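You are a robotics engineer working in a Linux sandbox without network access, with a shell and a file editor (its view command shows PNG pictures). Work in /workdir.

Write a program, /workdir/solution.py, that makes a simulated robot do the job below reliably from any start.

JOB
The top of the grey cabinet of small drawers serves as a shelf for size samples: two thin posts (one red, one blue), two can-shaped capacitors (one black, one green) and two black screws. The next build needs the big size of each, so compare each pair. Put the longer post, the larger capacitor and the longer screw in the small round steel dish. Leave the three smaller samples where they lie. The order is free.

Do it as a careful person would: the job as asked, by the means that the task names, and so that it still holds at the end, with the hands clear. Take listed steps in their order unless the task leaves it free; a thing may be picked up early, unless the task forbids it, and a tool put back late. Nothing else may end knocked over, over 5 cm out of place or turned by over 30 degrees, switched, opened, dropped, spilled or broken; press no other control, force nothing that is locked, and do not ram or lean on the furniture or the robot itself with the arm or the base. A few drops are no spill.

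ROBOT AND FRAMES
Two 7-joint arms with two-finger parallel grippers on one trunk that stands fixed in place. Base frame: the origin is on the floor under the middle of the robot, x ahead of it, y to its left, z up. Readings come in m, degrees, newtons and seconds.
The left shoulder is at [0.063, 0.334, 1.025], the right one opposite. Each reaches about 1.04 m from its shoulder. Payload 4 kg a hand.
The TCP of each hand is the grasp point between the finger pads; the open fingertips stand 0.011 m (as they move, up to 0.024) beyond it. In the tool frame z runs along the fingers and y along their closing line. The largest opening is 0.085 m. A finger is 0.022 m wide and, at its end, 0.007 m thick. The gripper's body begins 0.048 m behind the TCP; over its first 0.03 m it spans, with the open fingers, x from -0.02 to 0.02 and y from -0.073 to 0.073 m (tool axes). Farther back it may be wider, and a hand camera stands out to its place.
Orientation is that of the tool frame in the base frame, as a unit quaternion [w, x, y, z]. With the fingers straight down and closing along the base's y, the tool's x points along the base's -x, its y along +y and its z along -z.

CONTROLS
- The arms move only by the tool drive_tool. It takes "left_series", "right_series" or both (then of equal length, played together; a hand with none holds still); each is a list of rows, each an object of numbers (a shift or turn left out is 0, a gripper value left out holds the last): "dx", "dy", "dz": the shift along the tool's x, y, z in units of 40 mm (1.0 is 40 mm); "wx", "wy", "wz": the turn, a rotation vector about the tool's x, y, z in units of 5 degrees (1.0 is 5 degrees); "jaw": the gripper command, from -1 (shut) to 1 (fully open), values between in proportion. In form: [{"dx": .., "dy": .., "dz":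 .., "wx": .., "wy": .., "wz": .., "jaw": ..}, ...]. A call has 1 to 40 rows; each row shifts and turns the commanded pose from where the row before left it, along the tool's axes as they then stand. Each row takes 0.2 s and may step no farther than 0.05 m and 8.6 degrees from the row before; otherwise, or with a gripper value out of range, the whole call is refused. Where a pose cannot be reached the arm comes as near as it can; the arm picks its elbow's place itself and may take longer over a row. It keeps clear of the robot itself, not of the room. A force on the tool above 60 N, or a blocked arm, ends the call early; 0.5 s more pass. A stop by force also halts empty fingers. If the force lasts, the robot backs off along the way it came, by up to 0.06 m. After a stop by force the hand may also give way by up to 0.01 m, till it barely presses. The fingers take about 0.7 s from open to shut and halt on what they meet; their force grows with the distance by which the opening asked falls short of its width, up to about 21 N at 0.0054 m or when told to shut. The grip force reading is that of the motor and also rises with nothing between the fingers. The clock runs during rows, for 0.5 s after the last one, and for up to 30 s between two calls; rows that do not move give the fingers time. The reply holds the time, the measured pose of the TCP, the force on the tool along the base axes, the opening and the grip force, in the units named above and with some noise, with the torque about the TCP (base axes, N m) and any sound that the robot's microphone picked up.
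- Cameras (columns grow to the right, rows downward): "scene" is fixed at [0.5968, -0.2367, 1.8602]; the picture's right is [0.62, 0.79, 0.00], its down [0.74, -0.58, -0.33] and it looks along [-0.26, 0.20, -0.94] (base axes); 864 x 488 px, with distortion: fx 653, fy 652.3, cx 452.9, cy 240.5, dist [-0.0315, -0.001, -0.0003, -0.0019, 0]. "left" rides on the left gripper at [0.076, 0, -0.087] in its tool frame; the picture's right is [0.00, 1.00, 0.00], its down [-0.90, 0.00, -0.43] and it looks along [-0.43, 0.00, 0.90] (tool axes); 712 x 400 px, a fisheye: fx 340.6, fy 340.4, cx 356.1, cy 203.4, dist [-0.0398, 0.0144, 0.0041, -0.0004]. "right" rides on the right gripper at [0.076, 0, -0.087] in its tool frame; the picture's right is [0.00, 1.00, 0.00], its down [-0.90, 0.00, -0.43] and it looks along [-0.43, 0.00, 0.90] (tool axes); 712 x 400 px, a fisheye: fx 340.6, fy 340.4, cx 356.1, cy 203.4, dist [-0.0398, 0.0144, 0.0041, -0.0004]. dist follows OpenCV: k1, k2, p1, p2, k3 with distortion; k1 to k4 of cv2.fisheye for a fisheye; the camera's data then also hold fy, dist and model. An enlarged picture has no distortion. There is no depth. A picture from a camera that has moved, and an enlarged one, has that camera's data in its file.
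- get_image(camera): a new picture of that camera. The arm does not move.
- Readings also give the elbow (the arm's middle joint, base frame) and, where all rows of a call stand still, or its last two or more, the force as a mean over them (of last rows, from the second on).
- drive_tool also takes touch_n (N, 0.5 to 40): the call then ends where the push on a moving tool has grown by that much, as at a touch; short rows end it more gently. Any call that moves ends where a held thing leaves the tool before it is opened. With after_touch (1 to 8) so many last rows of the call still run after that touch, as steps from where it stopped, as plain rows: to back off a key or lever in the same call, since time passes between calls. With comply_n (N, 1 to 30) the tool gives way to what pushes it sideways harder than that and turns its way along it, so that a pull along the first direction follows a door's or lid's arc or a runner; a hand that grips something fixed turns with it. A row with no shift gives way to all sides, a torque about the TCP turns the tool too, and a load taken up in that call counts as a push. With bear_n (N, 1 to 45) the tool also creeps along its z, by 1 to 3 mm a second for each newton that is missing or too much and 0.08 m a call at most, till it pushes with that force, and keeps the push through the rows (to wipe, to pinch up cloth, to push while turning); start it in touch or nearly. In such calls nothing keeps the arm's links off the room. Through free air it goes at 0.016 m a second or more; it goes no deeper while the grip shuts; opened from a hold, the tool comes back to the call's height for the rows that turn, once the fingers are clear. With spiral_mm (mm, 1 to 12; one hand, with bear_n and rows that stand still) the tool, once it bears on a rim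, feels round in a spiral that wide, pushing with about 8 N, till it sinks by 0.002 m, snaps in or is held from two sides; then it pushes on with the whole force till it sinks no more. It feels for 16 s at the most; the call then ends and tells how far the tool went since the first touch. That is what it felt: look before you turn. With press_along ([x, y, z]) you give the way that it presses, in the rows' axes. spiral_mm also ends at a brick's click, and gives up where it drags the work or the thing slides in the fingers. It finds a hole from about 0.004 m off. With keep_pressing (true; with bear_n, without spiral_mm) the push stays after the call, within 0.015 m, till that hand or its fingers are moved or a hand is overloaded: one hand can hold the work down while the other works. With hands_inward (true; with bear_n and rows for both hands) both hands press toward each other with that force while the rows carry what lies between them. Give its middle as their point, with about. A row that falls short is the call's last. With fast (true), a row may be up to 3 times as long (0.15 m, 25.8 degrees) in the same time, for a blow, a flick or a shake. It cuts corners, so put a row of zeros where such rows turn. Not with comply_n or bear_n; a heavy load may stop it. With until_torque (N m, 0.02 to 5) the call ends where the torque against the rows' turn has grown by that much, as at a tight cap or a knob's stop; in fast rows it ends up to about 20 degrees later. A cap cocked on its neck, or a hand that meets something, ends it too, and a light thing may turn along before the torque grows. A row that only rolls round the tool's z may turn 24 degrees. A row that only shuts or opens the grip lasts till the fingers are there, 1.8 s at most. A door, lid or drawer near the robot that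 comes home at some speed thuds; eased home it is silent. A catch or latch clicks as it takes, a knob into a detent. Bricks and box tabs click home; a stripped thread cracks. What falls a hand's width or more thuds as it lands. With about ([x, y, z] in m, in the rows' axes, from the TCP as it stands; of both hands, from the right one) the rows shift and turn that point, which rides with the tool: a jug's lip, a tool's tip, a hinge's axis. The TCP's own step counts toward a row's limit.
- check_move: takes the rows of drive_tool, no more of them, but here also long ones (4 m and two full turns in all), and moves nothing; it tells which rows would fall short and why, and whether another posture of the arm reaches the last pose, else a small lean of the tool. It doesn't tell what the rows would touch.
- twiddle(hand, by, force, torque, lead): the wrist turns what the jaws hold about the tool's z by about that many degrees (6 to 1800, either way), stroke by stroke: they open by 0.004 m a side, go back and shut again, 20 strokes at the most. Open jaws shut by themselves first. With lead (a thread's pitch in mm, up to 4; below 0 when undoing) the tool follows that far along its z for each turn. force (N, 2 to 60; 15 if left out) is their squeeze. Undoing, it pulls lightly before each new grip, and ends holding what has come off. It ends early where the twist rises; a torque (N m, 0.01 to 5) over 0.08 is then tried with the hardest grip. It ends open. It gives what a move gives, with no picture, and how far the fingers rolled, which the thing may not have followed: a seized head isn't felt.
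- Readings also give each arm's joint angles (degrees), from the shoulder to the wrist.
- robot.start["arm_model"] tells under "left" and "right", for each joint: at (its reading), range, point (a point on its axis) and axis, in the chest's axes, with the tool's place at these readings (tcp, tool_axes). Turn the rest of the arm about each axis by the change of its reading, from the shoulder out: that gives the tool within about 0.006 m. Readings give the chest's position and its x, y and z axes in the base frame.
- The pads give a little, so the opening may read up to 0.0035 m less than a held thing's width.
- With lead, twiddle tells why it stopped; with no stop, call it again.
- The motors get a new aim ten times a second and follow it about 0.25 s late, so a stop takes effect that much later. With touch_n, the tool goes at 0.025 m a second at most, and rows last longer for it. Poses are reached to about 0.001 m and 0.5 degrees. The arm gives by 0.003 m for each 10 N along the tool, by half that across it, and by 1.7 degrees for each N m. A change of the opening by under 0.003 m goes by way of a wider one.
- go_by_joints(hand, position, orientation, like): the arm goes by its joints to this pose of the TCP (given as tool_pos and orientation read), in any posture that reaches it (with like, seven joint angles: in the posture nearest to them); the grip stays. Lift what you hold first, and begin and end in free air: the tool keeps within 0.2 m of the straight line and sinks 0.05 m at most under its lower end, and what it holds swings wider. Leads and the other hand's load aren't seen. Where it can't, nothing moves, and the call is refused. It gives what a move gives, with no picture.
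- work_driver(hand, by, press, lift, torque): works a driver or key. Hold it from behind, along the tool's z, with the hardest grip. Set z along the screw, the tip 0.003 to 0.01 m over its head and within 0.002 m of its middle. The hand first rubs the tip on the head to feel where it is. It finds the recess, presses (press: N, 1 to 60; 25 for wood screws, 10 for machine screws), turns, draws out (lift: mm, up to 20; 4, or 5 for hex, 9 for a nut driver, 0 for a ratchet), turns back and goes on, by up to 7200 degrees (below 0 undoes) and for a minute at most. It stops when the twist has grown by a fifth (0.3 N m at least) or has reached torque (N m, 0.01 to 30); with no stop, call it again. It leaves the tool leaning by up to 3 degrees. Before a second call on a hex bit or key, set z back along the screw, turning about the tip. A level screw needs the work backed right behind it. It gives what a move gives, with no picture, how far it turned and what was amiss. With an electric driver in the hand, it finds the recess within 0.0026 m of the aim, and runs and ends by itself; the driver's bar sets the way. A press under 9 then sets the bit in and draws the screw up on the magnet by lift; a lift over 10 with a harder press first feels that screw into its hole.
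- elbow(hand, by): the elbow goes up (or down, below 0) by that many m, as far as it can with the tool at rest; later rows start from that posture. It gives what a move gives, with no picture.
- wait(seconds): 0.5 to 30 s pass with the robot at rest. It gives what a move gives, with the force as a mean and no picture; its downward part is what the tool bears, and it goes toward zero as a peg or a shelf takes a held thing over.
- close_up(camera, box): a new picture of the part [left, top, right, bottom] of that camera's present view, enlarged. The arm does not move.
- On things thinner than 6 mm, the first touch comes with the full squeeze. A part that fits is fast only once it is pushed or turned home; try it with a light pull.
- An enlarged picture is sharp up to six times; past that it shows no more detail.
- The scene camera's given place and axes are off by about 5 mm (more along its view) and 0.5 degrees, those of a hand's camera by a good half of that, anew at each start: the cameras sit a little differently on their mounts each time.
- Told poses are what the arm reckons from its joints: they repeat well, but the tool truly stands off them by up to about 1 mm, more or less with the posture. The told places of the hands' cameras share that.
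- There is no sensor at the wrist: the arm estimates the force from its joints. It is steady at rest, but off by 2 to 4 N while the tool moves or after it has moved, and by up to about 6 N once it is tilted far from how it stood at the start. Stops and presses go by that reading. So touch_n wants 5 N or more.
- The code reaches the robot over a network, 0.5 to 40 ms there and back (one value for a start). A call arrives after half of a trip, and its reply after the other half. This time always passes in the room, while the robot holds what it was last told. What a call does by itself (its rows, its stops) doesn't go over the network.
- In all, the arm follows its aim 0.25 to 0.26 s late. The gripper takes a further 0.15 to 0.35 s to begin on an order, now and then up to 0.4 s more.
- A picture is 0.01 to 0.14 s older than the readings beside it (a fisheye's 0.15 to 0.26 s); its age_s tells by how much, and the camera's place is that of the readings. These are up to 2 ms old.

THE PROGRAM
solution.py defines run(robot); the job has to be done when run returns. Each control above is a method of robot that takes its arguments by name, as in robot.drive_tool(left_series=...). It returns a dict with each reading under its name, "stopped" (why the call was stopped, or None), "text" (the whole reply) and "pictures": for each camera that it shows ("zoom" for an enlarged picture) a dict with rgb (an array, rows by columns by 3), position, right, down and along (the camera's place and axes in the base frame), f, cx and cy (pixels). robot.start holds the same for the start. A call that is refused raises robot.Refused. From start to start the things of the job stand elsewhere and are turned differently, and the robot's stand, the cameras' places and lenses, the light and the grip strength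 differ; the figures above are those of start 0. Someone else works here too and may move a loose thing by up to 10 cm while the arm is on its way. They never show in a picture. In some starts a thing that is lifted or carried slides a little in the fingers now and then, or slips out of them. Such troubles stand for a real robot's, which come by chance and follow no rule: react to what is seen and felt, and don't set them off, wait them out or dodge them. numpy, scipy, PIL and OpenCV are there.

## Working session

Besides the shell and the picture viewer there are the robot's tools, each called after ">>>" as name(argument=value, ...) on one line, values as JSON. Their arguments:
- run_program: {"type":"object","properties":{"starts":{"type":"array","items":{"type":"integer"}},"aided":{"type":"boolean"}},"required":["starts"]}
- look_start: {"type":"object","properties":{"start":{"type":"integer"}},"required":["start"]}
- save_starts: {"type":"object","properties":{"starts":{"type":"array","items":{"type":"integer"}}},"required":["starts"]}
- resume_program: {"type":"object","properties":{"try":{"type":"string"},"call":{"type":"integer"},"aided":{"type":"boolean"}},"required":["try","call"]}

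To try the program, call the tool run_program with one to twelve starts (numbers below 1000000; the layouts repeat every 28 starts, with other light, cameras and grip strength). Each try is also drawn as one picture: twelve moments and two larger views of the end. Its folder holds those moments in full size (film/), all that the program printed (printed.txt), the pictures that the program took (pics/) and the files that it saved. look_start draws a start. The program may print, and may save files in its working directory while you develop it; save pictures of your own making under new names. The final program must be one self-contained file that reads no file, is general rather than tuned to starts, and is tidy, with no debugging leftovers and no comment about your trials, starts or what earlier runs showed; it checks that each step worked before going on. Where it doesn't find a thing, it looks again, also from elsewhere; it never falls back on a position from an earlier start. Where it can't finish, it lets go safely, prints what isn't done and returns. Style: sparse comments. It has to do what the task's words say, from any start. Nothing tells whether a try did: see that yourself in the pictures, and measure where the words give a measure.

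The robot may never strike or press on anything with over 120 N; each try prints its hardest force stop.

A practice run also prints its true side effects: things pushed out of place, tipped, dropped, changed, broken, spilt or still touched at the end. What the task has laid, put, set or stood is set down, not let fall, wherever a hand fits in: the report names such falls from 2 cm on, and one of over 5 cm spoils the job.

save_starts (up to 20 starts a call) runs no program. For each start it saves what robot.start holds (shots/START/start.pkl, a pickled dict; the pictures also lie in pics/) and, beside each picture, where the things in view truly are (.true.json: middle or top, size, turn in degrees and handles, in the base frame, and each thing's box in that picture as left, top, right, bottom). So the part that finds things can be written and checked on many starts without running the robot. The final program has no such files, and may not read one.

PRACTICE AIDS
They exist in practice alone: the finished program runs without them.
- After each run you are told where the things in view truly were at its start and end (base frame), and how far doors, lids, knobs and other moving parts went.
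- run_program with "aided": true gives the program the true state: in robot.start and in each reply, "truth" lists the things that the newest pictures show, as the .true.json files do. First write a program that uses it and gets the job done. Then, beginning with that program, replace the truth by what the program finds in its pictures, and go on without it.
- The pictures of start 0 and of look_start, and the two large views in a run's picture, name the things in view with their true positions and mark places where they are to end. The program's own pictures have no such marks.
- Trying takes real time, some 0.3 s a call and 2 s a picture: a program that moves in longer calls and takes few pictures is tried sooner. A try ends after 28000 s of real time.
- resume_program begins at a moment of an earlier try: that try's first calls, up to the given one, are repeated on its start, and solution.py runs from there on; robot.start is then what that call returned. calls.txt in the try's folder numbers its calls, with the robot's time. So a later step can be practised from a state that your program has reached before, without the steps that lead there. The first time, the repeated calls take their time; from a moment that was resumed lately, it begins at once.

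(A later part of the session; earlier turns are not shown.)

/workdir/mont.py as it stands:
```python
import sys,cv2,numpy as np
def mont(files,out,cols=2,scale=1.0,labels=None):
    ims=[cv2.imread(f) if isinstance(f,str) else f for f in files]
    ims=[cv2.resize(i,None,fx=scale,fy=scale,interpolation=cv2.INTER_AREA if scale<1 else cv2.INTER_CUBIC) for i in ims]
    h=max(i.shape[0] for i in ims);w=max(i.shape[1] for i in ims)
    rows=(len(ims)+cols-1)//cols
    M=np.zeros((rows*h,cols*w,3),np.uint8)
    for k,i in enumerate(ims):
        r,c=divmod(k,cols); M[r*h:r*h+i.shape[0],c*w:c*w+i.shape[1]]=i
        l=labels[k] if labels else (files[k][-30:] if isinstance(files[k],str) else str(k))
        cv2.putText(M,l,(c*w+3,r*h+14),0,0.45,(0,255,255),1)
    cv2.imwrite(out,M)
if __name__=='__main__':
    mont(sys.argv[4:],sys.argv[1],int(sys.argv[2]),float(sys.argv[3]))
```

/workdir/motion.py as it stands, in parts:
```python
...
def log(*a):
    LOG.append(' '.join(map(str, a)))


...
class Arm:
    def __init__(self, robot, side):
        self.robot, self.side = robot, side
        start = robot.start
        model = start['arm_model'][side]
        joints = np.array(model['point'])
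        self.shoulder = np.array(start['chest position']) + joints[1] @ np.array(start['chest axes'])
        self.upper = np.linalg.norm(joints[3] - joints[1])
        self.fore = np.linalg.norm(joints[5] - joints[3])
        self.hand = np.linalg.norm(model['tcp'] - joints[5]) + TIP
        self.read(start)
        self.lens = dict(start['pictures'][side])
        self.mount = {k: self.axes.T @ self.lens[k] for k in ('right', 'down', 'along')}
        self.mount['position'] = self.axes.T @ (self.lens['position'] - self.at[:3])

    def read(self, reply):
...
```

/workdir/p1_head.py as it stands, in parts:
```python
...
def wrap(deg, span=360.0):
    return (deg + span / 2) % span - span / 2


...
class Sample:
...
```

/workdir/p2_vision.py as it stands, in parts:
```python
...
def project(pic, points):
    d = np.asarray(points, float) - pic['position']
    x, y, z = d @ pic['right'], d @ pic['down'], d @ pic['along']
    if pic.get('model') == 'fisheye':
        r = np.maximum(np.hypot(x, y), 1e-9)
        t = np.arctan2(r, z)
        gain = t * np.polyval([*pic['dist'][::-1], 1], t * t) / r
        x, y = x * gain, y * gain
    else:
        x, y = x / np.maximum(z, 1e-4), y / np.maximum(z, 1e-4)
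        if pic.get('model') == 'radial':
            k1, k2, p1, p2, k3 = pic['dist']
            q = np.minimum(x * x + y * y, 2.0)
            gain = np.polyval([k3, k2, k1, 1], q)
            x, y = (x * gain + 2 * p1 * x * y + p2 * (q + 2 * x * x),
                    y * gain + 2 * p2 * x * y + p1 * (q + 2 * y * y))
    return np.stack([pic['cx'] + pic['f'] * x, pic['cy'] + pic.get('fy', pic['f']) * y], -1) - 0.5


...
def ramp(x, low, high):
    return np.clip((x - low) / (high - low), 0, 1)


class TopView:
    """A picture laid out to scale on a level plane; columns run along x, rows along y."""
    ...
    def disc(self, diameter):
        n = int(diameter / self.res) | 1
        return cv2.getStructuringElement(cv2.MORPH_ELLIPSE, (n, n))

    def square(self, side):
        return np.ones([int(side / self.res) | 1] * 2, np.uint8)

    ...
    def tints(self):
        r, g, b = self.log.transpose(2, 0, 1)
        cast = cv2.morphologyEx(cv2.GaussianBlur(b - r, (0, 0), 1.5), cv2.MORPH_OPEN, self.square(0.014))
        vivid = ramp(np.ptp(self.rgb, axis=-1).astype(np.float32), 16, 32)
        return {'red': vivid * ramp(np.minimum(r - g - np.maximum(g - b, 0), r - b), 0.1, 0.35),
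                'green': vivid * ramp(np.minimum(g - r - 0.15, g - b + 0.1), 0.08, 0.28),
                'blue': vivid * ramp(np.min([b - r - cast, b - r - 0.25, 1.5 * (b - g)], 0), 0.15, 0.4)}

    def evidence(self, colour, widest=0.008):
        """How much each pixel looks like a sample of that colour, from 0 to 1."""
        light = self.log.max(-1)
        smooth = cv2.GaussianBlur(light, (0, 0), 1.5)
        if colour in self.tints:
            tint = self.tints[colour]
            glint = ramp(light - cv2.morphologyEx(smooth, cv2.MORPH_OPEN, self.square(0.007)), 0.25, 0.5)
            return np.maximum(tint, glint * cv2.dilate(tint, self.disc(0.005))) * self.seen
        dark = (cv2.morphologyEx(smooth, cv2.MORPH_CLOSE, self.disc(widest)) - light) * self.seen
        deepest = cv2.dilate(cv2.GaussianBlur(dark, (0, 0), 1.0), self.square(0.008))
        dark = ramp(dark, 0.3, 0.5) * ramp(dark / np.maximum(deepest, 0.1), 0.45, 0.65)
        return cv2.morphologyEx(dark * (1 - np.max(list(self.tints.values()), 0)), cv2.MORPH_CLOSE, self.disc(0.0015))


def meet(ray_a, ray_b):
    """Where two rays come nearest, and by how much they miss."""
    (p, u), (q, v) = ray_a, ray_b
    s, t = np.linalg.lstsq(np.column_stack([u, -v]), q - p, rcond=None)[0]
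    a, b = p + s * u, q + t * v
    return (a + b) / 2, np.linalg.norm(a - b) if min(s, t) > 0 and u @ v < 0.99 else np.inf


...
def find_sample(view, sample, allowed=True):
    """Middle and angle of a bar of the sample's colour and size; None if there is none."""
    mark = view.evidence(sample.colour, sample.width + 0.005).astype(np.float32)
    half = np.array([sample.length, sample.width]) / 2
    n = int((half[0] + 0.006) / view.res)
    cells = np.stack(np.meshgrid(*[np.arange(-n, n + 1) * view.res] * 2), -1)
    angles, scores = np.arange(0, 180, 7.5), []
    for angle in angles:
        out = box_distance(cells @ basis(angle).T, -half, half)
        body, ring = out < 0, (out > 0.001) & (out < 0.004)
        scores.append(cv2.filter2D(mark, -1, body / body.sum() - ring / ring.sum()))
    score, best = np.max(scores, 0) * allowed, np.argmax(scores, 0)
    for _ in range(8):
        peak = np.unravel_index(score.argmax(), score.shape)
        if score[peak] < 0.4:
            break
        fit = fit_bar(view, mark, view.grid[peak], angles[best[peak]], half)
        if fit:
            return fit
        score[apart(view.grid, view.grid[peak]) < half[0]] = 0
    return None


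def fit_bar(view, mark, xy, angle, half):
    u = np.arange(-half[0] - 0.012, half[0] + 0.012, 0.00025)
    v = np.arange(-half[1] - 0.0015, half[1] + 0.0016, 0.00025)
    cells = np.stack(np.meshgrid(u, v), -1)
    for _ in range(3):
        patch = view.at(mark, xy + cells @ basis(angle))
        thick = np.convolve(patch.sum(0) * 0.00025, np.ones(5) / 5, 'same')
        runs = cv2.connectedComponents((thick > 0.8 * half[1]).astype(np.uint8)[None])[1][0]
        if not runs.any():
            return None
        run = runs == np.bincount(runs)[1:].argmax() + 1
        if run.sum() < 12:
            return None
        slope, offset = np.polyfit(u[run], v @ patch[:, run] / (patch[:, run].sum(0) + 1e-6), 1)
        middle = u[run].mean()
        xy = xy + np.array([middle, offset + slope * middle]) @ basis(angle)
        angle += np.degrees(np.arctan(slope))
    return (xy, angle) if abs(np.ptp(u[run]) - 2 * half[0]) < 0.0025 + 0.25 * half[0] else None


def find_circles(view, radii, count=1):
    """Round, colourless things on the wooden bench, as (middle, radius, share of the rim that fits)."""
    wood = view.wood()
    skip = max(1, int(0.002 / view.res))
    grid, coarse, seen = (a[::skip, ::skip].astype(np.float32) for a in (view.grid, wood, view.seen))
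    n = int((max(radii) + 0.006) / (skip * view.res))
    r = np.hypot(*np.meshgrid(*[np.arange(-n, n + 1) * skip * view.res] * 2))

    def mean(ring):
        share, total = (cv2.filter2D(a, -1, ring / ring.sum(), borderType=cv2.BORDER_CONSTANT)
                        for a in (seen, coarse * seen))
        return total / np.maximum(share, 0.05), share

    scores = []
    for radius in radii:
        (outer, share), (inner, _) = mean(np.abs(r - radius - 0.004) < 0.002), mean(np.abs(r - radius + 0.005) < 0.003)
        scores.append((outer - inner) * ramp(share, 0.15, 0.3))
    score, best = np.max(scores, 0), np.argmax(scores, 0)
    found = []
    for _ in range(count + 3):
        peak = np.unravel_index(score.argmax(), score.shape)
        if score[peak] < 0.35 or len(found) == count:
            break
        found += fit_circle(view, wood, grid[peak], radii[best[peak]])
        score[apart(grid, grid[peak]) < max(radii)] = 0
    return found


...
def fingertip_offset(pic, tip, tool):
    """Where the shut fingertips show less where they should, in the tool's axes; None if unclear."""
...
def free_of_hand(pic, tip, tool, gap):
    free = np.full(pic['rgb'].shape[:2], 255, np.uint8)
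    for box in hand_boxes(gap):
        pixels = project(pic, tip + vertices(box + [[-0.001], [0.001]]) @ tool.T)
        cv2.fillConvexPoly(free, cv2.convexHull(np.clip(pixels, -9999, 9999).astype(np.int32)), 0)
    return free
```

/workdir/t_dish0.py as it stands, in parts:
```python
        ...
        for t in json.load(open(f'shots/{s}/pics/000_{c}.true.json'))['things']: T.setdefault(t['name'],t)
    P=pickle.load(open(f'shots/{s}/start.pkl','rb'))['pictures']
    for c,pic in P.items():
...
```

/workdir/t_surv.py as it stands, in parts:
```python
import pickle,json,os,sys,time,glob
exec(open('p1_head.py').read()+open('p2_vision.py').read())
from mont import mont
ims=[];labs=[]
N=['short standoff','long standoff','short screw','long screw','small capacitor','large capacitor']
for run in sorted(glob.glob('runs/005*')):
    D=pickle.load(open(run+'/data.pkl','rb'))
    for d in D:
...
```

View /workdir/v/b.png

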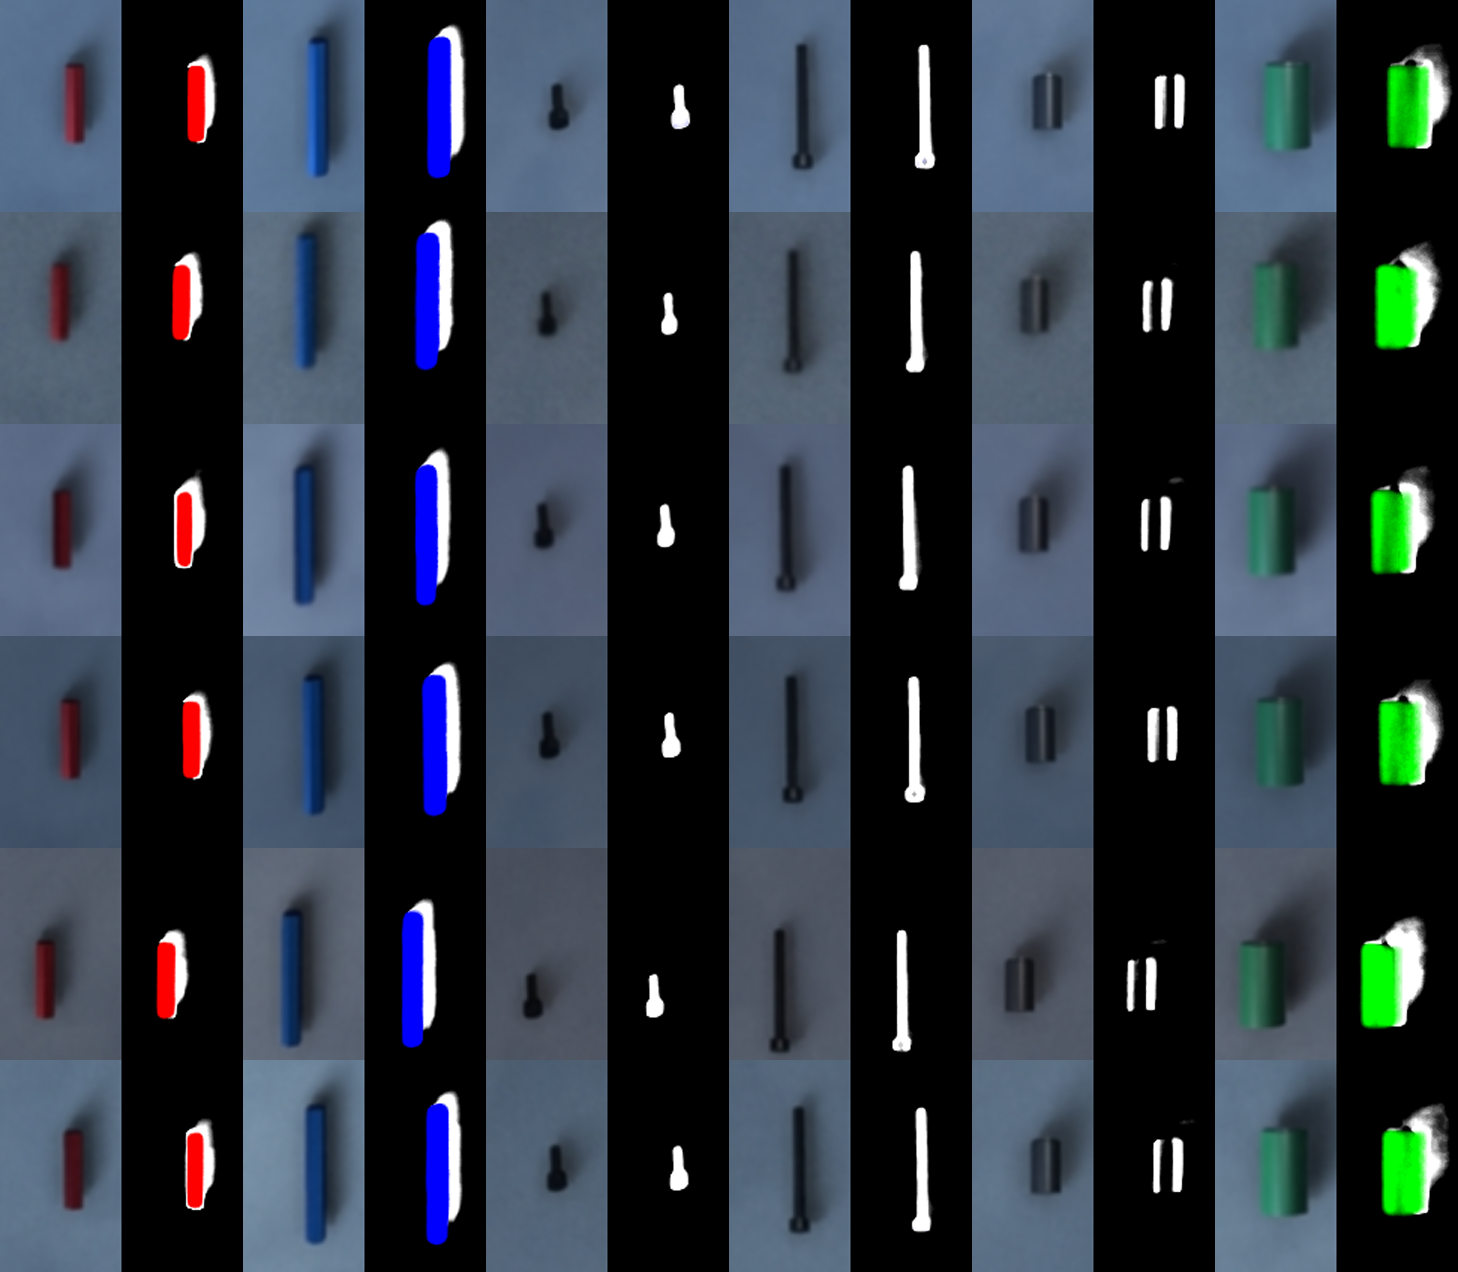

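```bash
cd /workdir && cat > t_screw.py <<'EOF'
import pickle,json,os,sys,time,glob
exec(open('p1_head.py').read()+open('p2_vision.py').read())
from mont import mont
ims=[];labs=[]
for run in sorted(glob.glob('runs/005*')):
    D=pickle.load(open(run+'/data.pkl','rb')); off={}
    for d in D:
        if d['tag'] in('tips','survey'): off[d['side']]=fingertip_offset(d['pic'],d['at'][:3],d['axes'])
        pic=dict(d['pic']);T=d['truth'];tag=d['tag']
        pic['position']=pic['position']-d['axes']@off[d['side']]
        pic['free']=free_of_hand(pic,d['at'][:3],d['axes'],d['gap'])
        if tag in('hover long screw','down long screw','after large capacitor'):
            c0=np.array(T['long screw']['centre']); v=TopView(pic,c0,c0[2],.04,.0003)
            f=find_sample(v,Sample('black',.033,.0032,c0[:2],0))
            e=v.evidence('black',.0082)
            ims.append(np.hstack([(255*(v.rgb[40:-40,80:-80]/255)**.7).astype(np.uint8),np.repeat((e*255).astype(np.uint8)[40:-40,80:-80,None],3,2)])[...,::-1].copy())
            labs.append(tag[:5]+' '+(str((1e3*(f[0]-c0[:2])).round(1))+' %.0f'%wrap(f[1]-T['long screw']['yaw'],180) if f else 'None'))
mont(ims,'v/a.png',7,1.25,labs)
EOF
python3 t_screw.py
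```

```text
(no output)
```

View /workdir/v/a.png

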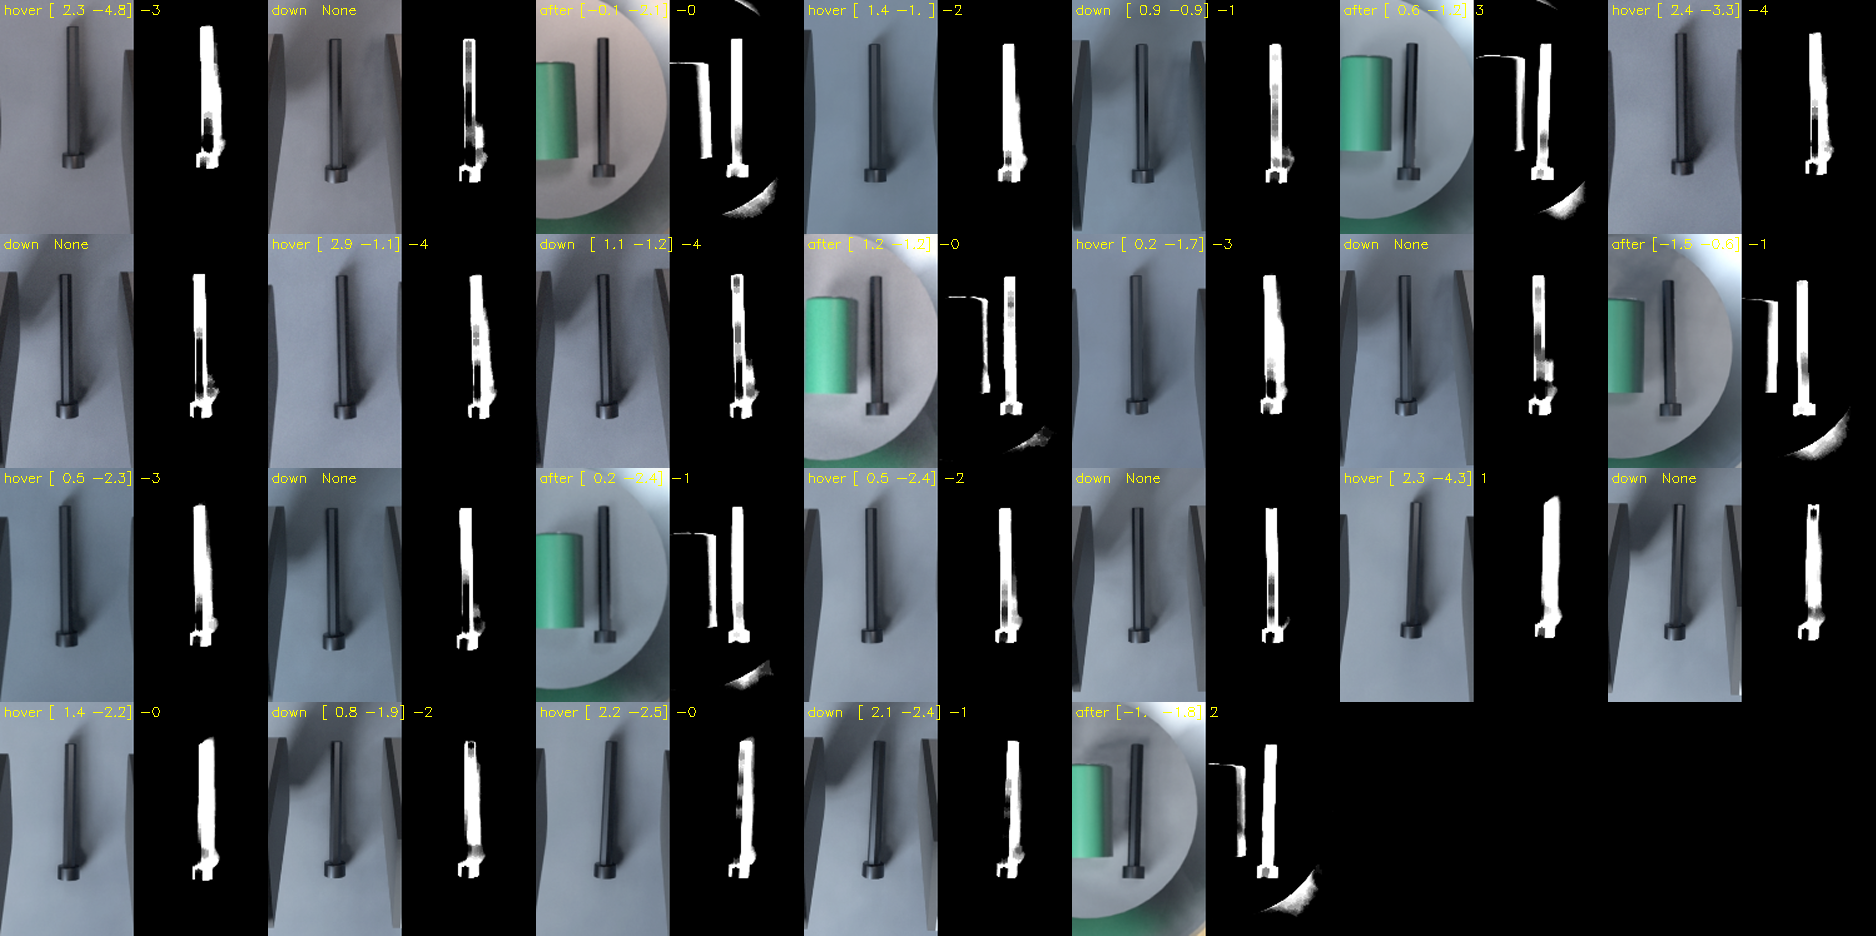

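```bash
cd /workdir && python3 - <<'EOF'
s=open('p2_vision.py').read()
a=s.index("    def evidence(self"); b=s.index("def meet(")
s=s[:a]+'''    def evidence(self, colour, widest=0.008):
        """How much each pixel looks like a sample of that colour, from 0 to 1."""
        light = self.log.max(-1)
        smooth = cv2.GaussianBlur(light, (0, 0), 1.5)
        if colour in self.tints:
            tint = self.tints[colour]
            glint = ramp(light - cv2.morphologyEx(smooth, cv2.MORPH_OPEN, self.square(0.007)), 0.25, 0.5)
            return np.maximum(tint, glint * cv2.dilate(tint, self.disc(0.005))) * self.seen
        tint = cv2.GaussianBlur(np.max(list(self.tints.values()), 0), (0, 0), 2.0)
        matt = cv2.morphologyEx(light, cv2.MORPH_OPEN, self.disc(0.0027))
        dark = (cv2.morphologyEx(smooth, cv2.MORPH_CLOSE, self.disc(widest)) - matt) * self.seen
        deepest = cv2.dilate(np.maximum(cv2.GaussianBlur(dark, (0, 0), 1.0), 1.3 * tint), self.square(0.008))
        return ramp(dark, 0.2, 0.4) * ramp(dark / np.maximum(deepest, 0.1), 0.45, 0.7) * ramp(-tint, -0.4, -0.1)


'''+s[b:]
s=s.replace("(thick > 0.8 * half[1])","(thick > 0.5 * half[1])")
open('p2_vision.py','w').write(s)
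EOF
python3 t_close.py -s | grep -e None -e "('red'" -e DBG; python3 t_screw.py
```

```text
   [('red', 20.0, 4.6, 2.3), ('blue', 37.2, 6.2, 2.7), ('black', 32.8, 3.1, 2.1), ('black', 11.6, 3.4, 1.9), ('black', 14.3, 7.4, 2.2), ('green', 21.6, 10.5, 1.9)]
   down long screw None 0.19
   [('red', 20.0, 4.5, 1.0), ('blue', 36.0, 6.2, 1.3), ('black', 11.2, 2.7, 2.2), ('black', 32.0, 3.0, 1.7), ('black', 14.4, 6.9, 0.2), ('green', 22.0, 10.4, 0.9)]
   [('red', 19.9, 3.8, 3.0), ('blue', 36.7, 5.8, 3.1), ('black', 11.2, 3.1, 1.6), ('black', 32.4, 3.2, 1.6), ('black', 14.2, 7.3, 2.9), ('green', 22.0, 9.7, 1.1)]
   [('red', 20.4, 4.6, 3.1), ('blue', 37.2, 6.2, 3.6), ('black', 33.2, 3.1, 1.6), ('black', 11.9, 3.2, 1.8), ('black', 14.4, 7.3, 3.3), ('green', 22.1, 10.4, 1.6)]
   hover long standoff None 0.19
   down long screw None 0.21
   [('red', 20.0, 4.9, 2.4), ('blue', 35.9, 5.5, 1.4), ('black', 32.0, 2.9, 3.8), ('black', 11.2, 3.1, 5.5), ('black', 14.2, 7.0, 2.4), ('green', 22.0, 9.8, 3.3)]
   hover long standoff None 0.19
   [('red', 20.0, 4.1, 3.6), ('blue', 36.9, 5.9, 3.8), ('black', 32.8, 3.0, 2.6), ('black', 11.6, 3.2, 2.7), ('black', 14.4, 7.3, 3.5), ('green', 22.2, 10.9, 2.3)]
   down long screw None 0.20
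   down long screw None 0.21
```

View /workdir/v/a.png

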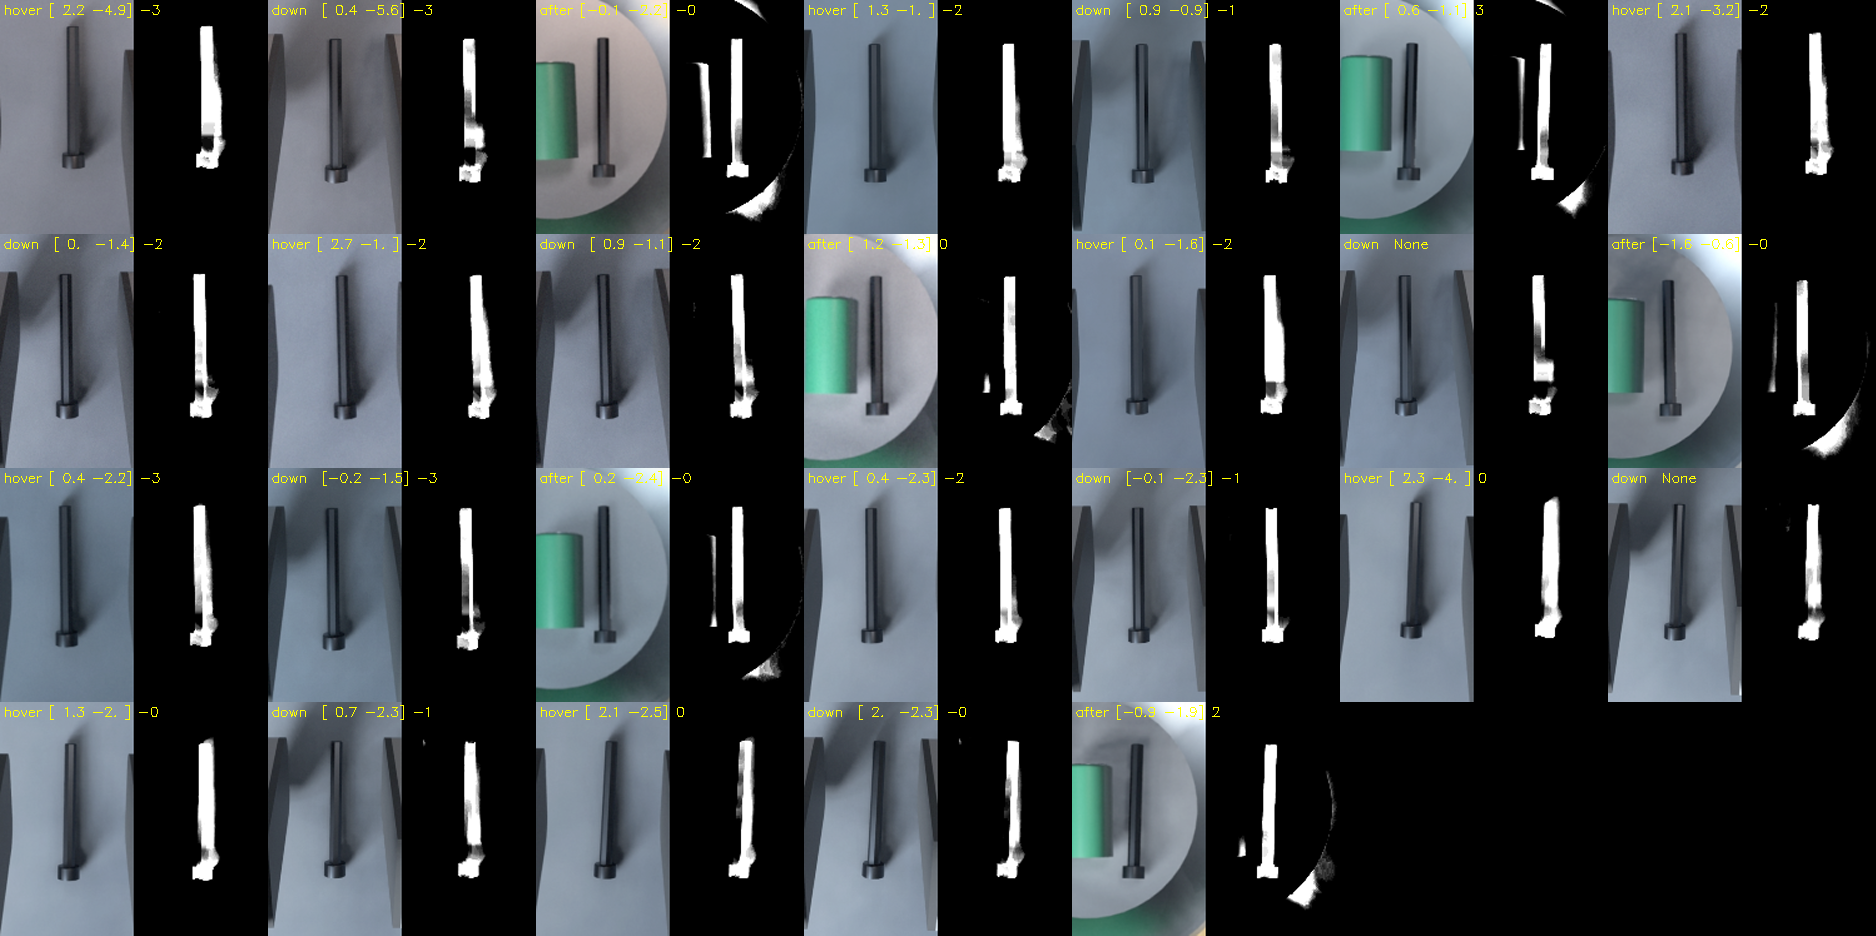

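```bash
cd /workdir && python3 - <<'EOF'
s=open('p2_vision.py').read()
s=s.replace('''        deepest = cv2.dilate(np.maximum(cv2.GaussianBlur(dark, (0, 0), 1.0), 1.3 * tint), self.square(0.008))
        return ramp(dark, 0.2, 0.4) * ramp(dark / np.maximum(deepest, 0.1), 0.45, 0.7) * ramp(-tint, -0.4, -0.1)
''','''        deepest = np.maximum(cv2.dilate(cv2.GaussianBlur(dark, (0, 0), 1.0), self.disc(0.005)),
                             1.3 * cv2.dilate(tint, self.square(0.009)))
        return ramp(dark, 0.2, 0.4) * ramp(dark / np.maximum(deepest, 0.1), 0.45, 0.7) * ramp(-tint, -0.4, -0.1)
''')
s=s.replace('''        thick = np.convolve(patch.sum(0) * 0.00025, np.ones(5) / 5, 'same')
        runs = cv2.connectedComponents((thick > 0.5 * half[1]).astype(np.uint8)[None])[1][0]
''','''        solid = (patch.sum(0) * 0.00025 > 0.6 * half[1]).astype(np.uint8)[None]
        runs = cv2.connectedComponents(cv2.morphologyEx(solid, cv2.MORPH_CLOSE, np.ones((1, 17))))[1][0]
''')
s=s.replace("slope, offset = np.polyfit(u[run], v @ patch[:, run] / (patch[:, run].sum(0) + 1e-6), 1)","weight = patch[:, run].sum(0) + 1e-6\n        slope, offset = np.polyfit(u[run], v @ patch[:, run] / weight, 1, w=np.sqrt(weight))")
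s=s.replace("mark = view.evidence(sample.colour, sample.width + 0.005).astype(np.float32)","mark = (view.evidence(sample.colour, sample.width + 0.006) * allowed).astype(np.float32)").replace("np.max(scores, 0) * allowed,","np.max(scores, 0),")
open('p2_vision.py','w').write(s)
EOF
python3 t_close.py -s | grep -e None -e "('red'" -e DBG -e "long screw"; python3 t_screw.py
```

```text
   [('red', 20.0, 4.6, 2.3), ('blue', 37.2, 6.2, 2.7), ('black', 32.8, 3.4, 2.7), ('black', 11.6, 4.0, 2.4), ('black', 18.5, 6.5, 2.9), ('green', 21.6, 10.5, 1.9)]
   hover long screw (array([ 2.2, -5. ]), -1.6) 0.26
   down long screw (array([ 0.6, -1.5]), -2.7) 0.26
   after long screw (array([ 0.4, -2.8]), -0.2) 0.26
   [('red', 20.0, 4.5, 1.0), ('blue', 36.0, 6.2, 1.3), ('black', 11.2, 2.8, 2.2), ('black', 31.9, 3.2, 2.0), ('black', 19.7, 7.0, 2.5), ('green', 22.0, 10.4, 0.9)]
   hover long screw (array([ 1.4, -1.1]), -2.6) 0.21
   down long screw (array([ 1. , -0.8]), -2.1) 0.26
   after long screw (array([ 0.7, -3. ]), 2.7) 0.27
   [('red', 19.9, 3.8, 3.0), ('blue', 36.7, 5.8, 3.1), ('black', 32.4, 4.4, 2.6), ('black', 12.3, 5.1, 3.0), ('black', 21.5, 7.8, 5.7), ('green', 22.0, 9.7, 1.1)]
   hover long screw (array([ 2.2, -3.3]), -2.1) 0.21
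   down long screw (array([ 0. , -1.2]), -2.0) 0.22
   hover long screw (array([ 2.7, -1.2]), -2.2) 0.21
   down long screw (array([ 0.9, -1.1]), -2.5) 0.21
   after long screw (array([ 1.2, -1.7]), 0.4) 0.21
   [('red', 20.4, 4.6, 3.1), ('blue', 37.2, 6.2, 3.6), ('black', 11.9, 3.3, 1.8), ('black', 33.2, 3.5, 2.2), ('black', 19.5, 6.8, 4.9), ('green', 22.1, 10.4, 1.6)]
   hover long standoff None 0.20
   hover long screw (array([ 0.2, -1.6]), -1.6) 0.19
   down long screw (array([ 0.1, -1.4]), -2.8) 0.19
   after long screw (array([-1.2, -1. ]), -1.0) 0.19
   [('red', 20.0, 4.9, 2.4), ('blue', 35.9, 5.5, 1.4), ('black', 31.9, 3.7, 3.7), ('black', 11.2, 4.4, 5.4), ('black', 20.9, 8.0, 0.7), ('green', 22.0, 9.8, 3.3)]
   hover long standoff None 0.19
   hover long screw (array([ 0.4, -2.3]), -2.3) 0.20
   down long screw (array([-0.1, -1.4]), -2.9) 0.20
   after long screw (array([ 0.5, -2.6]), -0.6) 0.20
   [('red', 20.0, 4.1, 3.6), ('blue', 36.9, 5.9, 3.8), ('black', 32.8, 3.8, 3.5), ('black', 11.9, 5.0, 3.6), ('black', 21.4, 7.7, 5.5), ('green', 22.2, 10.9, 2.3)]
   hover long screw (array([ 0.5, -2.4]), -1.8) 0.20
   down long screw (array([-0.1, -2.5]), -1.2) 0.20
   hover long screw (array([ 2.3, -4. ]), 0.6) 0.19
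   down long screw (array([ 1. , -3.3]), -0.4) 0.20
   hover long screw (array([ 1.3, -2.3]), 0.2) 0.21
   down long screw (array([ 0.8, -2.2]), -0.7) 0.22
   hover long screw (array([ 2.1, -2.4]), 0.4) 0.20
   down long screw (array([ 2. , -2.2]), -0.4) 0.20
   after long screw (array([ 0.1, -2.8]), 1.8) 0.19
```

```bash
cd /workdir && python3 - <<'EOF'
s=open('p2_vision.py').read()
s=s.replace("cv2.GaussianBlur(dark, (0, 0), 1.0), self.disc(0.005))","cv2.GaussianBlur(dark, (0, 0), 1.0), self.square(widest / 2))")
open('p2_vision.py','w').write(s)
import pickle,numpy as np
st=pickle.load(open('shots/0/start.pkl','rb'))
for k in('left','right'):
    m=st['arm_model'][k]; print(k,m['at'],m['range']); print(np.round(m['point'],3).tolist(),m['tcp'])
print({k:(v if k!='rgb' else v.shape) for k,v in st['pictures']['left'].items()})
EOF
python3 t_close.py -s | grep -e None -e "('red'" -e DBG; sed -n 1,40p runs/005_start1/log.txt | cut -c1-230
```

```text
left [38.08, 12.23, 0.06, 60.68, -0.05, 107.24, 141.98] [[-175.0, 175.0], [-126.0, 126.0], [-175.0, 175.0], [2.0, 145.0], [-175.0, 175.0], [-117.0, 117.0], [-175.0, 175.0]]
[[0.06, 0.33, -0.128], [0.063, 0.334, 0.0], [0.102, 0.312, 0.206], [0.134, 0.279, 0.411], [0.286, 0.152, 0.472], [0.366, 0.089, 0.504], [0.366, 0.089, 0.336]] [0.3653, 0.0892, 0.1941]
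right [28.84, 0.37, 0.57, 74.2, -0.08, 105.58, 151.69] [[-175.0, 175.0], [-126.0, 126.0], [-175.0, 175.0], [2.0, 145.0], [-175.0, 175.0], [-117.0, 117.0], [-175.0, 175.0]]
[[0.06, -0.33, -0.128], [0.063, -0.335, 0.0], [0.067, -0.34, 0.21], [0.065, -0.333, 0.421], [0.239, -0.233, 0.476], [0.329, -0.184, 0.504], [0.328, -0.184, 0.337]] [0.3278, -0.1839, 0.1949]
{'position': array([0.2895, 0.0878, 1.3055]), 'right': array([7.e-04, 1.e+00, 0.e+00]), 'down': array([ 9.032e-01, -7.000e-04,  4.292e-01]), 'along': array([ 4.292e-01, -3.000e-04, -9.032e-01]), 'f': 340.6, 'cx': 356.1, 'cy': 203.4, 'fy': 340.4, 'dist': array([-0.0398,  0.0144,  0.0041, -0.0004]), 'model': 'fisheye', 'age_s': 0.2, 'rgb': (400, 712, 3)}
   [('red', 20.0, 4.6, 2.3), ('blue', 37.2, 6.2, 2.7), ('black', 32.8, 3.1, 2.1), ('black', 11.6, 3.4, 1.9), ('black', 14.3, 7.4, 2.2), ('green', 21.6, 10.5, 1.9)]
   [('red', 20.0, 4.5, 1.0), ('blue', 36.0, 6.2, 1.3), ('black', 11.2, 2.7, 2.2), ('black', 32.0, 3.0, 1.7), ('black', 14.4, 6.9, 0.2), ('green', 22.0, 10.4, 0.9)]
   [('red', 19.9, 3.8, 3.0), ('blue', 36.7, 5.8, 3.1), ('black', 11.2, 3.1, 1.6), ('black', 32.4, 3.2, 1.6), ('black', 14.2, 7.3, 2.9), ('green', 22.0, 9.7, 1.1)]
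   [('red', 20.4, 4.6, 3.1), ('blue', 37.2, 6.2, 3.6), ('black', 33.2, 3.1, 1.6), ('black', 11.9, 3.2, 1.8), ('black', 14.4, 7.3, 3.3), ('green', 22.1, 10.4, 1.6)]
   hover long standoff None 0.19
   [('red', 20.0, 4.9, 2.4), ('blue', 35.9, 5.5, 1.4), ('black', 32.0, 2.9, 3.8), ('black', 11.2, 3.1, 5.5), ('black', 14.2, 7.0, 2.4), ('green', 22.0, 9.8, 3.3)]
   hover long standoff None 0.19
   [('red', 20.0, 4.1, 3.6), ('blue', 36.9, 5.9, 3.8), ('black', 32.8, 3.0, 2.6), ('black', 11.6, 3.2, 2.7), ('black', 14.4, 7.3, 3.5), ('green', 22.2, 10.9, 2.3)]
l want [0.5, 0.2, 1.0846, -90.0, -0.0, 25.0] err [0.8, 0.2, -0.4, 0.3, 0.2, 0.1] F [0.1, 0.7, -1.7] w 0.0 32.5 J [5.3, 17.8, 10.0, 79.4, -28.1, 85.7, 96.8] t 3.4  
zoom tips [292, 209, 422, 334] 1737.9 350.8 -16.8 (712, 712, 3)
zoom bench [237, 98, 472, 368] 794.0 360.5 267.7 (712, 712, 3)
r want [0.469, -0.15, 1.196, 0.0, -12.0, 0.0] err [-0.1, 0.5, 0.4, -0.1, 0.2, -0.2] F [-0.1, 0.3, -1.7] w 0.0 32.7 J [36.2, 11.1, 11.8, 63.3, 2.5, 95.0, -24.5] t 9.1  
zoom survey [134, 16, 579, 232] 391.3 354.9 486.3 (712, 712, 3)
r want [0.33, -0.42, 1.2, 0.0, 0.0, 0.0] err [-0.1, -0.8, 0.1, 0.1, -0.3, 0.1] F [0.4, -0.1, -1.1] w 0.0 33.3 J [13.5, -3.9, 29.3, 77.0, 2.0, 106.1, 16.4] t 11.5  
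PICK long standoff [ 0.491 -0.028  1.053] lean 25
l want [0.491, -0.038, 1.0846, -90.0, -0.0, 25.0] err [-1.8, -0.4, -0.0, -0.1, -0.4, -0.2] F [-1.1, 1.0, -0.4] w 0.0248 0.1 J [30.4, 23.9, 4.1, 70.1, -24.3, 75.2, 67.2] t 13.4  
zoom hover long standoff [264, 178, 442, 349] 1232.5 368.8 111.3 (712, 712, 3)
l want [0.491, -0.038, 1.0626, -90.0, -0.0, 25.0] err [0.1, 0.5, -0.0, -0.5, 0.3, 0.3] F [-1.1, -0.1, -0.2] w 0.0248 0.2 J [29.4, 24.7, 3.4, 73.2, -25.3, 72.2, 69.7] t 14.3  
l want [0.491, -0.038, 1.0496, -90.0, -0.0, 25.0] err [0.0, -0.1, 4.0, 0.1, -0.0, -0.0] F [-1.6, 1.1, 3.8] w 0.0248 0.0 J [29.7, 24.8, 3.4, 74.5, -25.1, 70.7, 69.4] t 16.2  
zoom down long standoff [271, 198, 441, 358] 1281.1 356.5 42.2 (712, 712, 3)
l want [0.491, -0.0381, 1.0542, -89.917, -0.0181, 24.9873] err [0.0, 0.0, -0.5, 0.0, 0.0, 0.0] F [-1.6, 1.2, 3.9] w 0.0248 0.1 J [29.7, 24.8, 3.4, 74.5, -25.1, 70.7, 69.4] t 16.9  
l want [0.491, -0.0381, 1.0537, -89.917, -0.0181, 24.9873] err [1.1, -0.2, -0.1, 0.0, 0.0, -0.2] F [0.1, -0.9, 5.1] w 0.0052 38.3 J [29.8, 25.0, 3.4, 74.0, -24.9, 70.9, 69.2] t 18.5  
l want [0.491, -0.038, 1.0846, -90.0, -0.0, 25.0] err [-1.2, -0.4, -2.5, 0.1, -0.0, -0.2] F [0.1, 1.4, -0.8] w 0.0052 38.7 J [31.2, 24.1, 5.6, 70.2, -25.2, 75.4, 67.8] t 19.8  
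held at [-11.0, 1.0, -4.0] -89.0 0.0052
l want [0.518, 0.235, 0.7996, -90.0, -0.0, 25.0] err [-0.1, -0.5, -1.3, 0.2, -0.0, 0.2] F [-0.6, 1.1, -0.3] w 0.0052 38.4 J [-2.5, 39.5, 5.2, 103.0, -39.5, 48.1, 126.1] t 23.4  
zoom dishlow long standoff [222, 150, 448, 370] 925.5 428.6 167.3 (712, 712, 3)
l want [0.518, 0.235, 0.7726, -90.0, -0.0, 25.0] err [-0.2, -0.1, 0.2, 0.2, -0.0, 0.2] F [-0.2, 0.5, -1.7] w 0.0052 39.0 J [-3.5, 42.4, 3.7, 103.6, -40.9, 44.9, 128.5] t 24.4  
l want [0.518, 0.235, 0.7526, -90.0, -0.0, 25.0] err [0.2, -0.1, 5.2, 0.1, -0.0, 0.1] F [-1.1, 1.1, -0.1] w 0.0052 38.6 J [-4.2, 44.2, 2.8, 103.9, -41.6, 43.0, 129.8] t 26.4 stopped in row 7 (left hand): the force on the tool chan
zoom dishin long standoff [189, 134, 474, 400] 679.3 427.5 181.7 (712, 712, 3)
l want [0.5182, 0.2349, 0.7588, -89.917, -0.0182, 25.1454] err [0.0, 0.3, -0.1, 0.1, -0.0, 0.0] F [-1.1, 1.2, -0.7] w 0.0052 38.3 J [-4.2, 44.0, 2.8, 103.8, -41.6, 43.2, 129.7] t 27.2  
l want [0.5182, 0.2352, 0.7587, -89.8339, -0.0365, 25.163] err [-0.1, -0.0, -0.0, -0.4, -0.1, -0.2] F [-1.0, 0.5, -0.1] w 0.01 0.1 J [-4.1, 43.9, 2.7, 104.0, -41.5, 42.8, 130.0] t 28.3  
l want [0.53, 0.275, 0.8546, -90.0, -0.0, 25.0] err [0.0, 0.4, -0.5, -0.1, 0.2, -0.2] F [-0.7, 0.4, -1.7] w 0.01 0.1 J [-6.2, 35.5, 6.5, 96.5, -33.3, 58.6, 122.0] t 30.0  
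zoom after long standoff [268, 103, 443, 278] 1305.2 358.5 410.7 (712, 712, 3)
after [0.518 0.246 0.757] -90.0 dish [0.53  0.245 0.759]
PICK long screw [ 0.491 -0.224  1.053] lean 25
l want [0.5, 0.12, 1.0946, -90.0, -0.0, 25.0] err [0.2, -1.1, 1.0, 0.4, -0.1, -0.2] F [1.0, 1.8, -0.9] w 0.01 0.0 J [12.3, 18.2, 4.8, 76.5, -26.3, 82.5, 84.7] t 32.4  
l want [0.491, -0.234, 1.0846, -90.0, -0.0, 25.0] err [-1.6, -0.0, 1.4, -0.1, 0.0, -0.0] F [-0.1, 0.1, 0.8] w 0.0227 0.0 J [45.7, 44.4, 4.5, 34.0, -21.2, 84.3, 45.9] t 35.1  
zoom hover long screw [265, 178, 441, 347] 1249.9 369.0 112.7 (712, 712, 3)
l want [0.491, -0.234, 1.0626, -90.0, -0.0, 25.0] err [0.5, 0.4, 0.4, -0.1, 0.0, 0.1] F [-0.9, 1.0, 0.0] w 0.0227 0.0 J [45.5, 43.7, 4.0, 39.7, -21.3, 79.5, 47.8] t 36.0  
l want [0.491, -0.234, 1.0496, -90.0, -0.0, 25.0] err [-0.4, -0.3, 3.8, -0.1, 0.1, 0.1] F [0.0, 1.9, 1.5] w 0.0227 0.0 J [45.6, 43.5, 3.7, 41.7, -21.1, 77.7, 48.3] t 38.2 stopped in row 7 (left hand): the force on the tool changed
zoom down long screw [270, 198, 440, 358] 1282.1 360.8 42.0 (712, 712, 3)
l want [0.4906, -0.2342, 1.054, -90.083, 0.0998, 25.0663] err [0.1, -0.0, -0.5, 0.0, -0.1, 0.1] F [0.0, 1.9, 1.3] w 0.0227 0.2 J [45.6, 43.5, 3.7, 41.8, -21.1, 77.6, 48.3] t 38.9  
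l want [0.4907, -0.2343, 1.0535, -90.083, 0.0182, 25.1454] err [0.0, 0.0, 0.1, 0.0, 0.0, 0.0] F [-0.1, 1.9, 0.9] w 0.0029 35.9 J [45.6, 43.5, 3.7, 41.8, -21.1, 77.7, 48.3] t 40.2  
l want [0.491, -0.234, 1.0846, -90.0, -0.0, 25.0] err [0.6, 0.6, 0.0, -0.1, 0.1, 0.1] F [2.0, -0.3, 0.0] w 0.0029 35.6 J [45.3, 44.5, 3.8, 34.2, -20.9, 84.0, 46.1] t 41.5  
held at [-10.0, 1.0, -4.0] -90.0 0.0029
l want [0.542, 0.235, 0.7996, -90.0, -0.0, 25.0] err [-0.2, -1.0, 0.9, -0.1, 0.2, -0.0] F [-1.6, 1.0, -0.4] w 0.0029 35.4 J [-3.1, 41.4, 3.8, 97.7, -36.6, 50.3, 122.2] t 46.2  
zoom dishlow long screw [264, 152, 487, 368] 941.8 288.2 165.5 (712, 712, 3)
l want [0.542, 0.235, 0.7726, -90.0, -0.0, 25.0] err [0.1, 0.7, 0.4, 0.0, 0.0, 0.0] F [-1.4, 1.3, -1.4] w 0.0029 35.8 J [-4.2, 44.3, 2.4, 98.5, -37.9, 46.8, 124.6] t 47.4  
```

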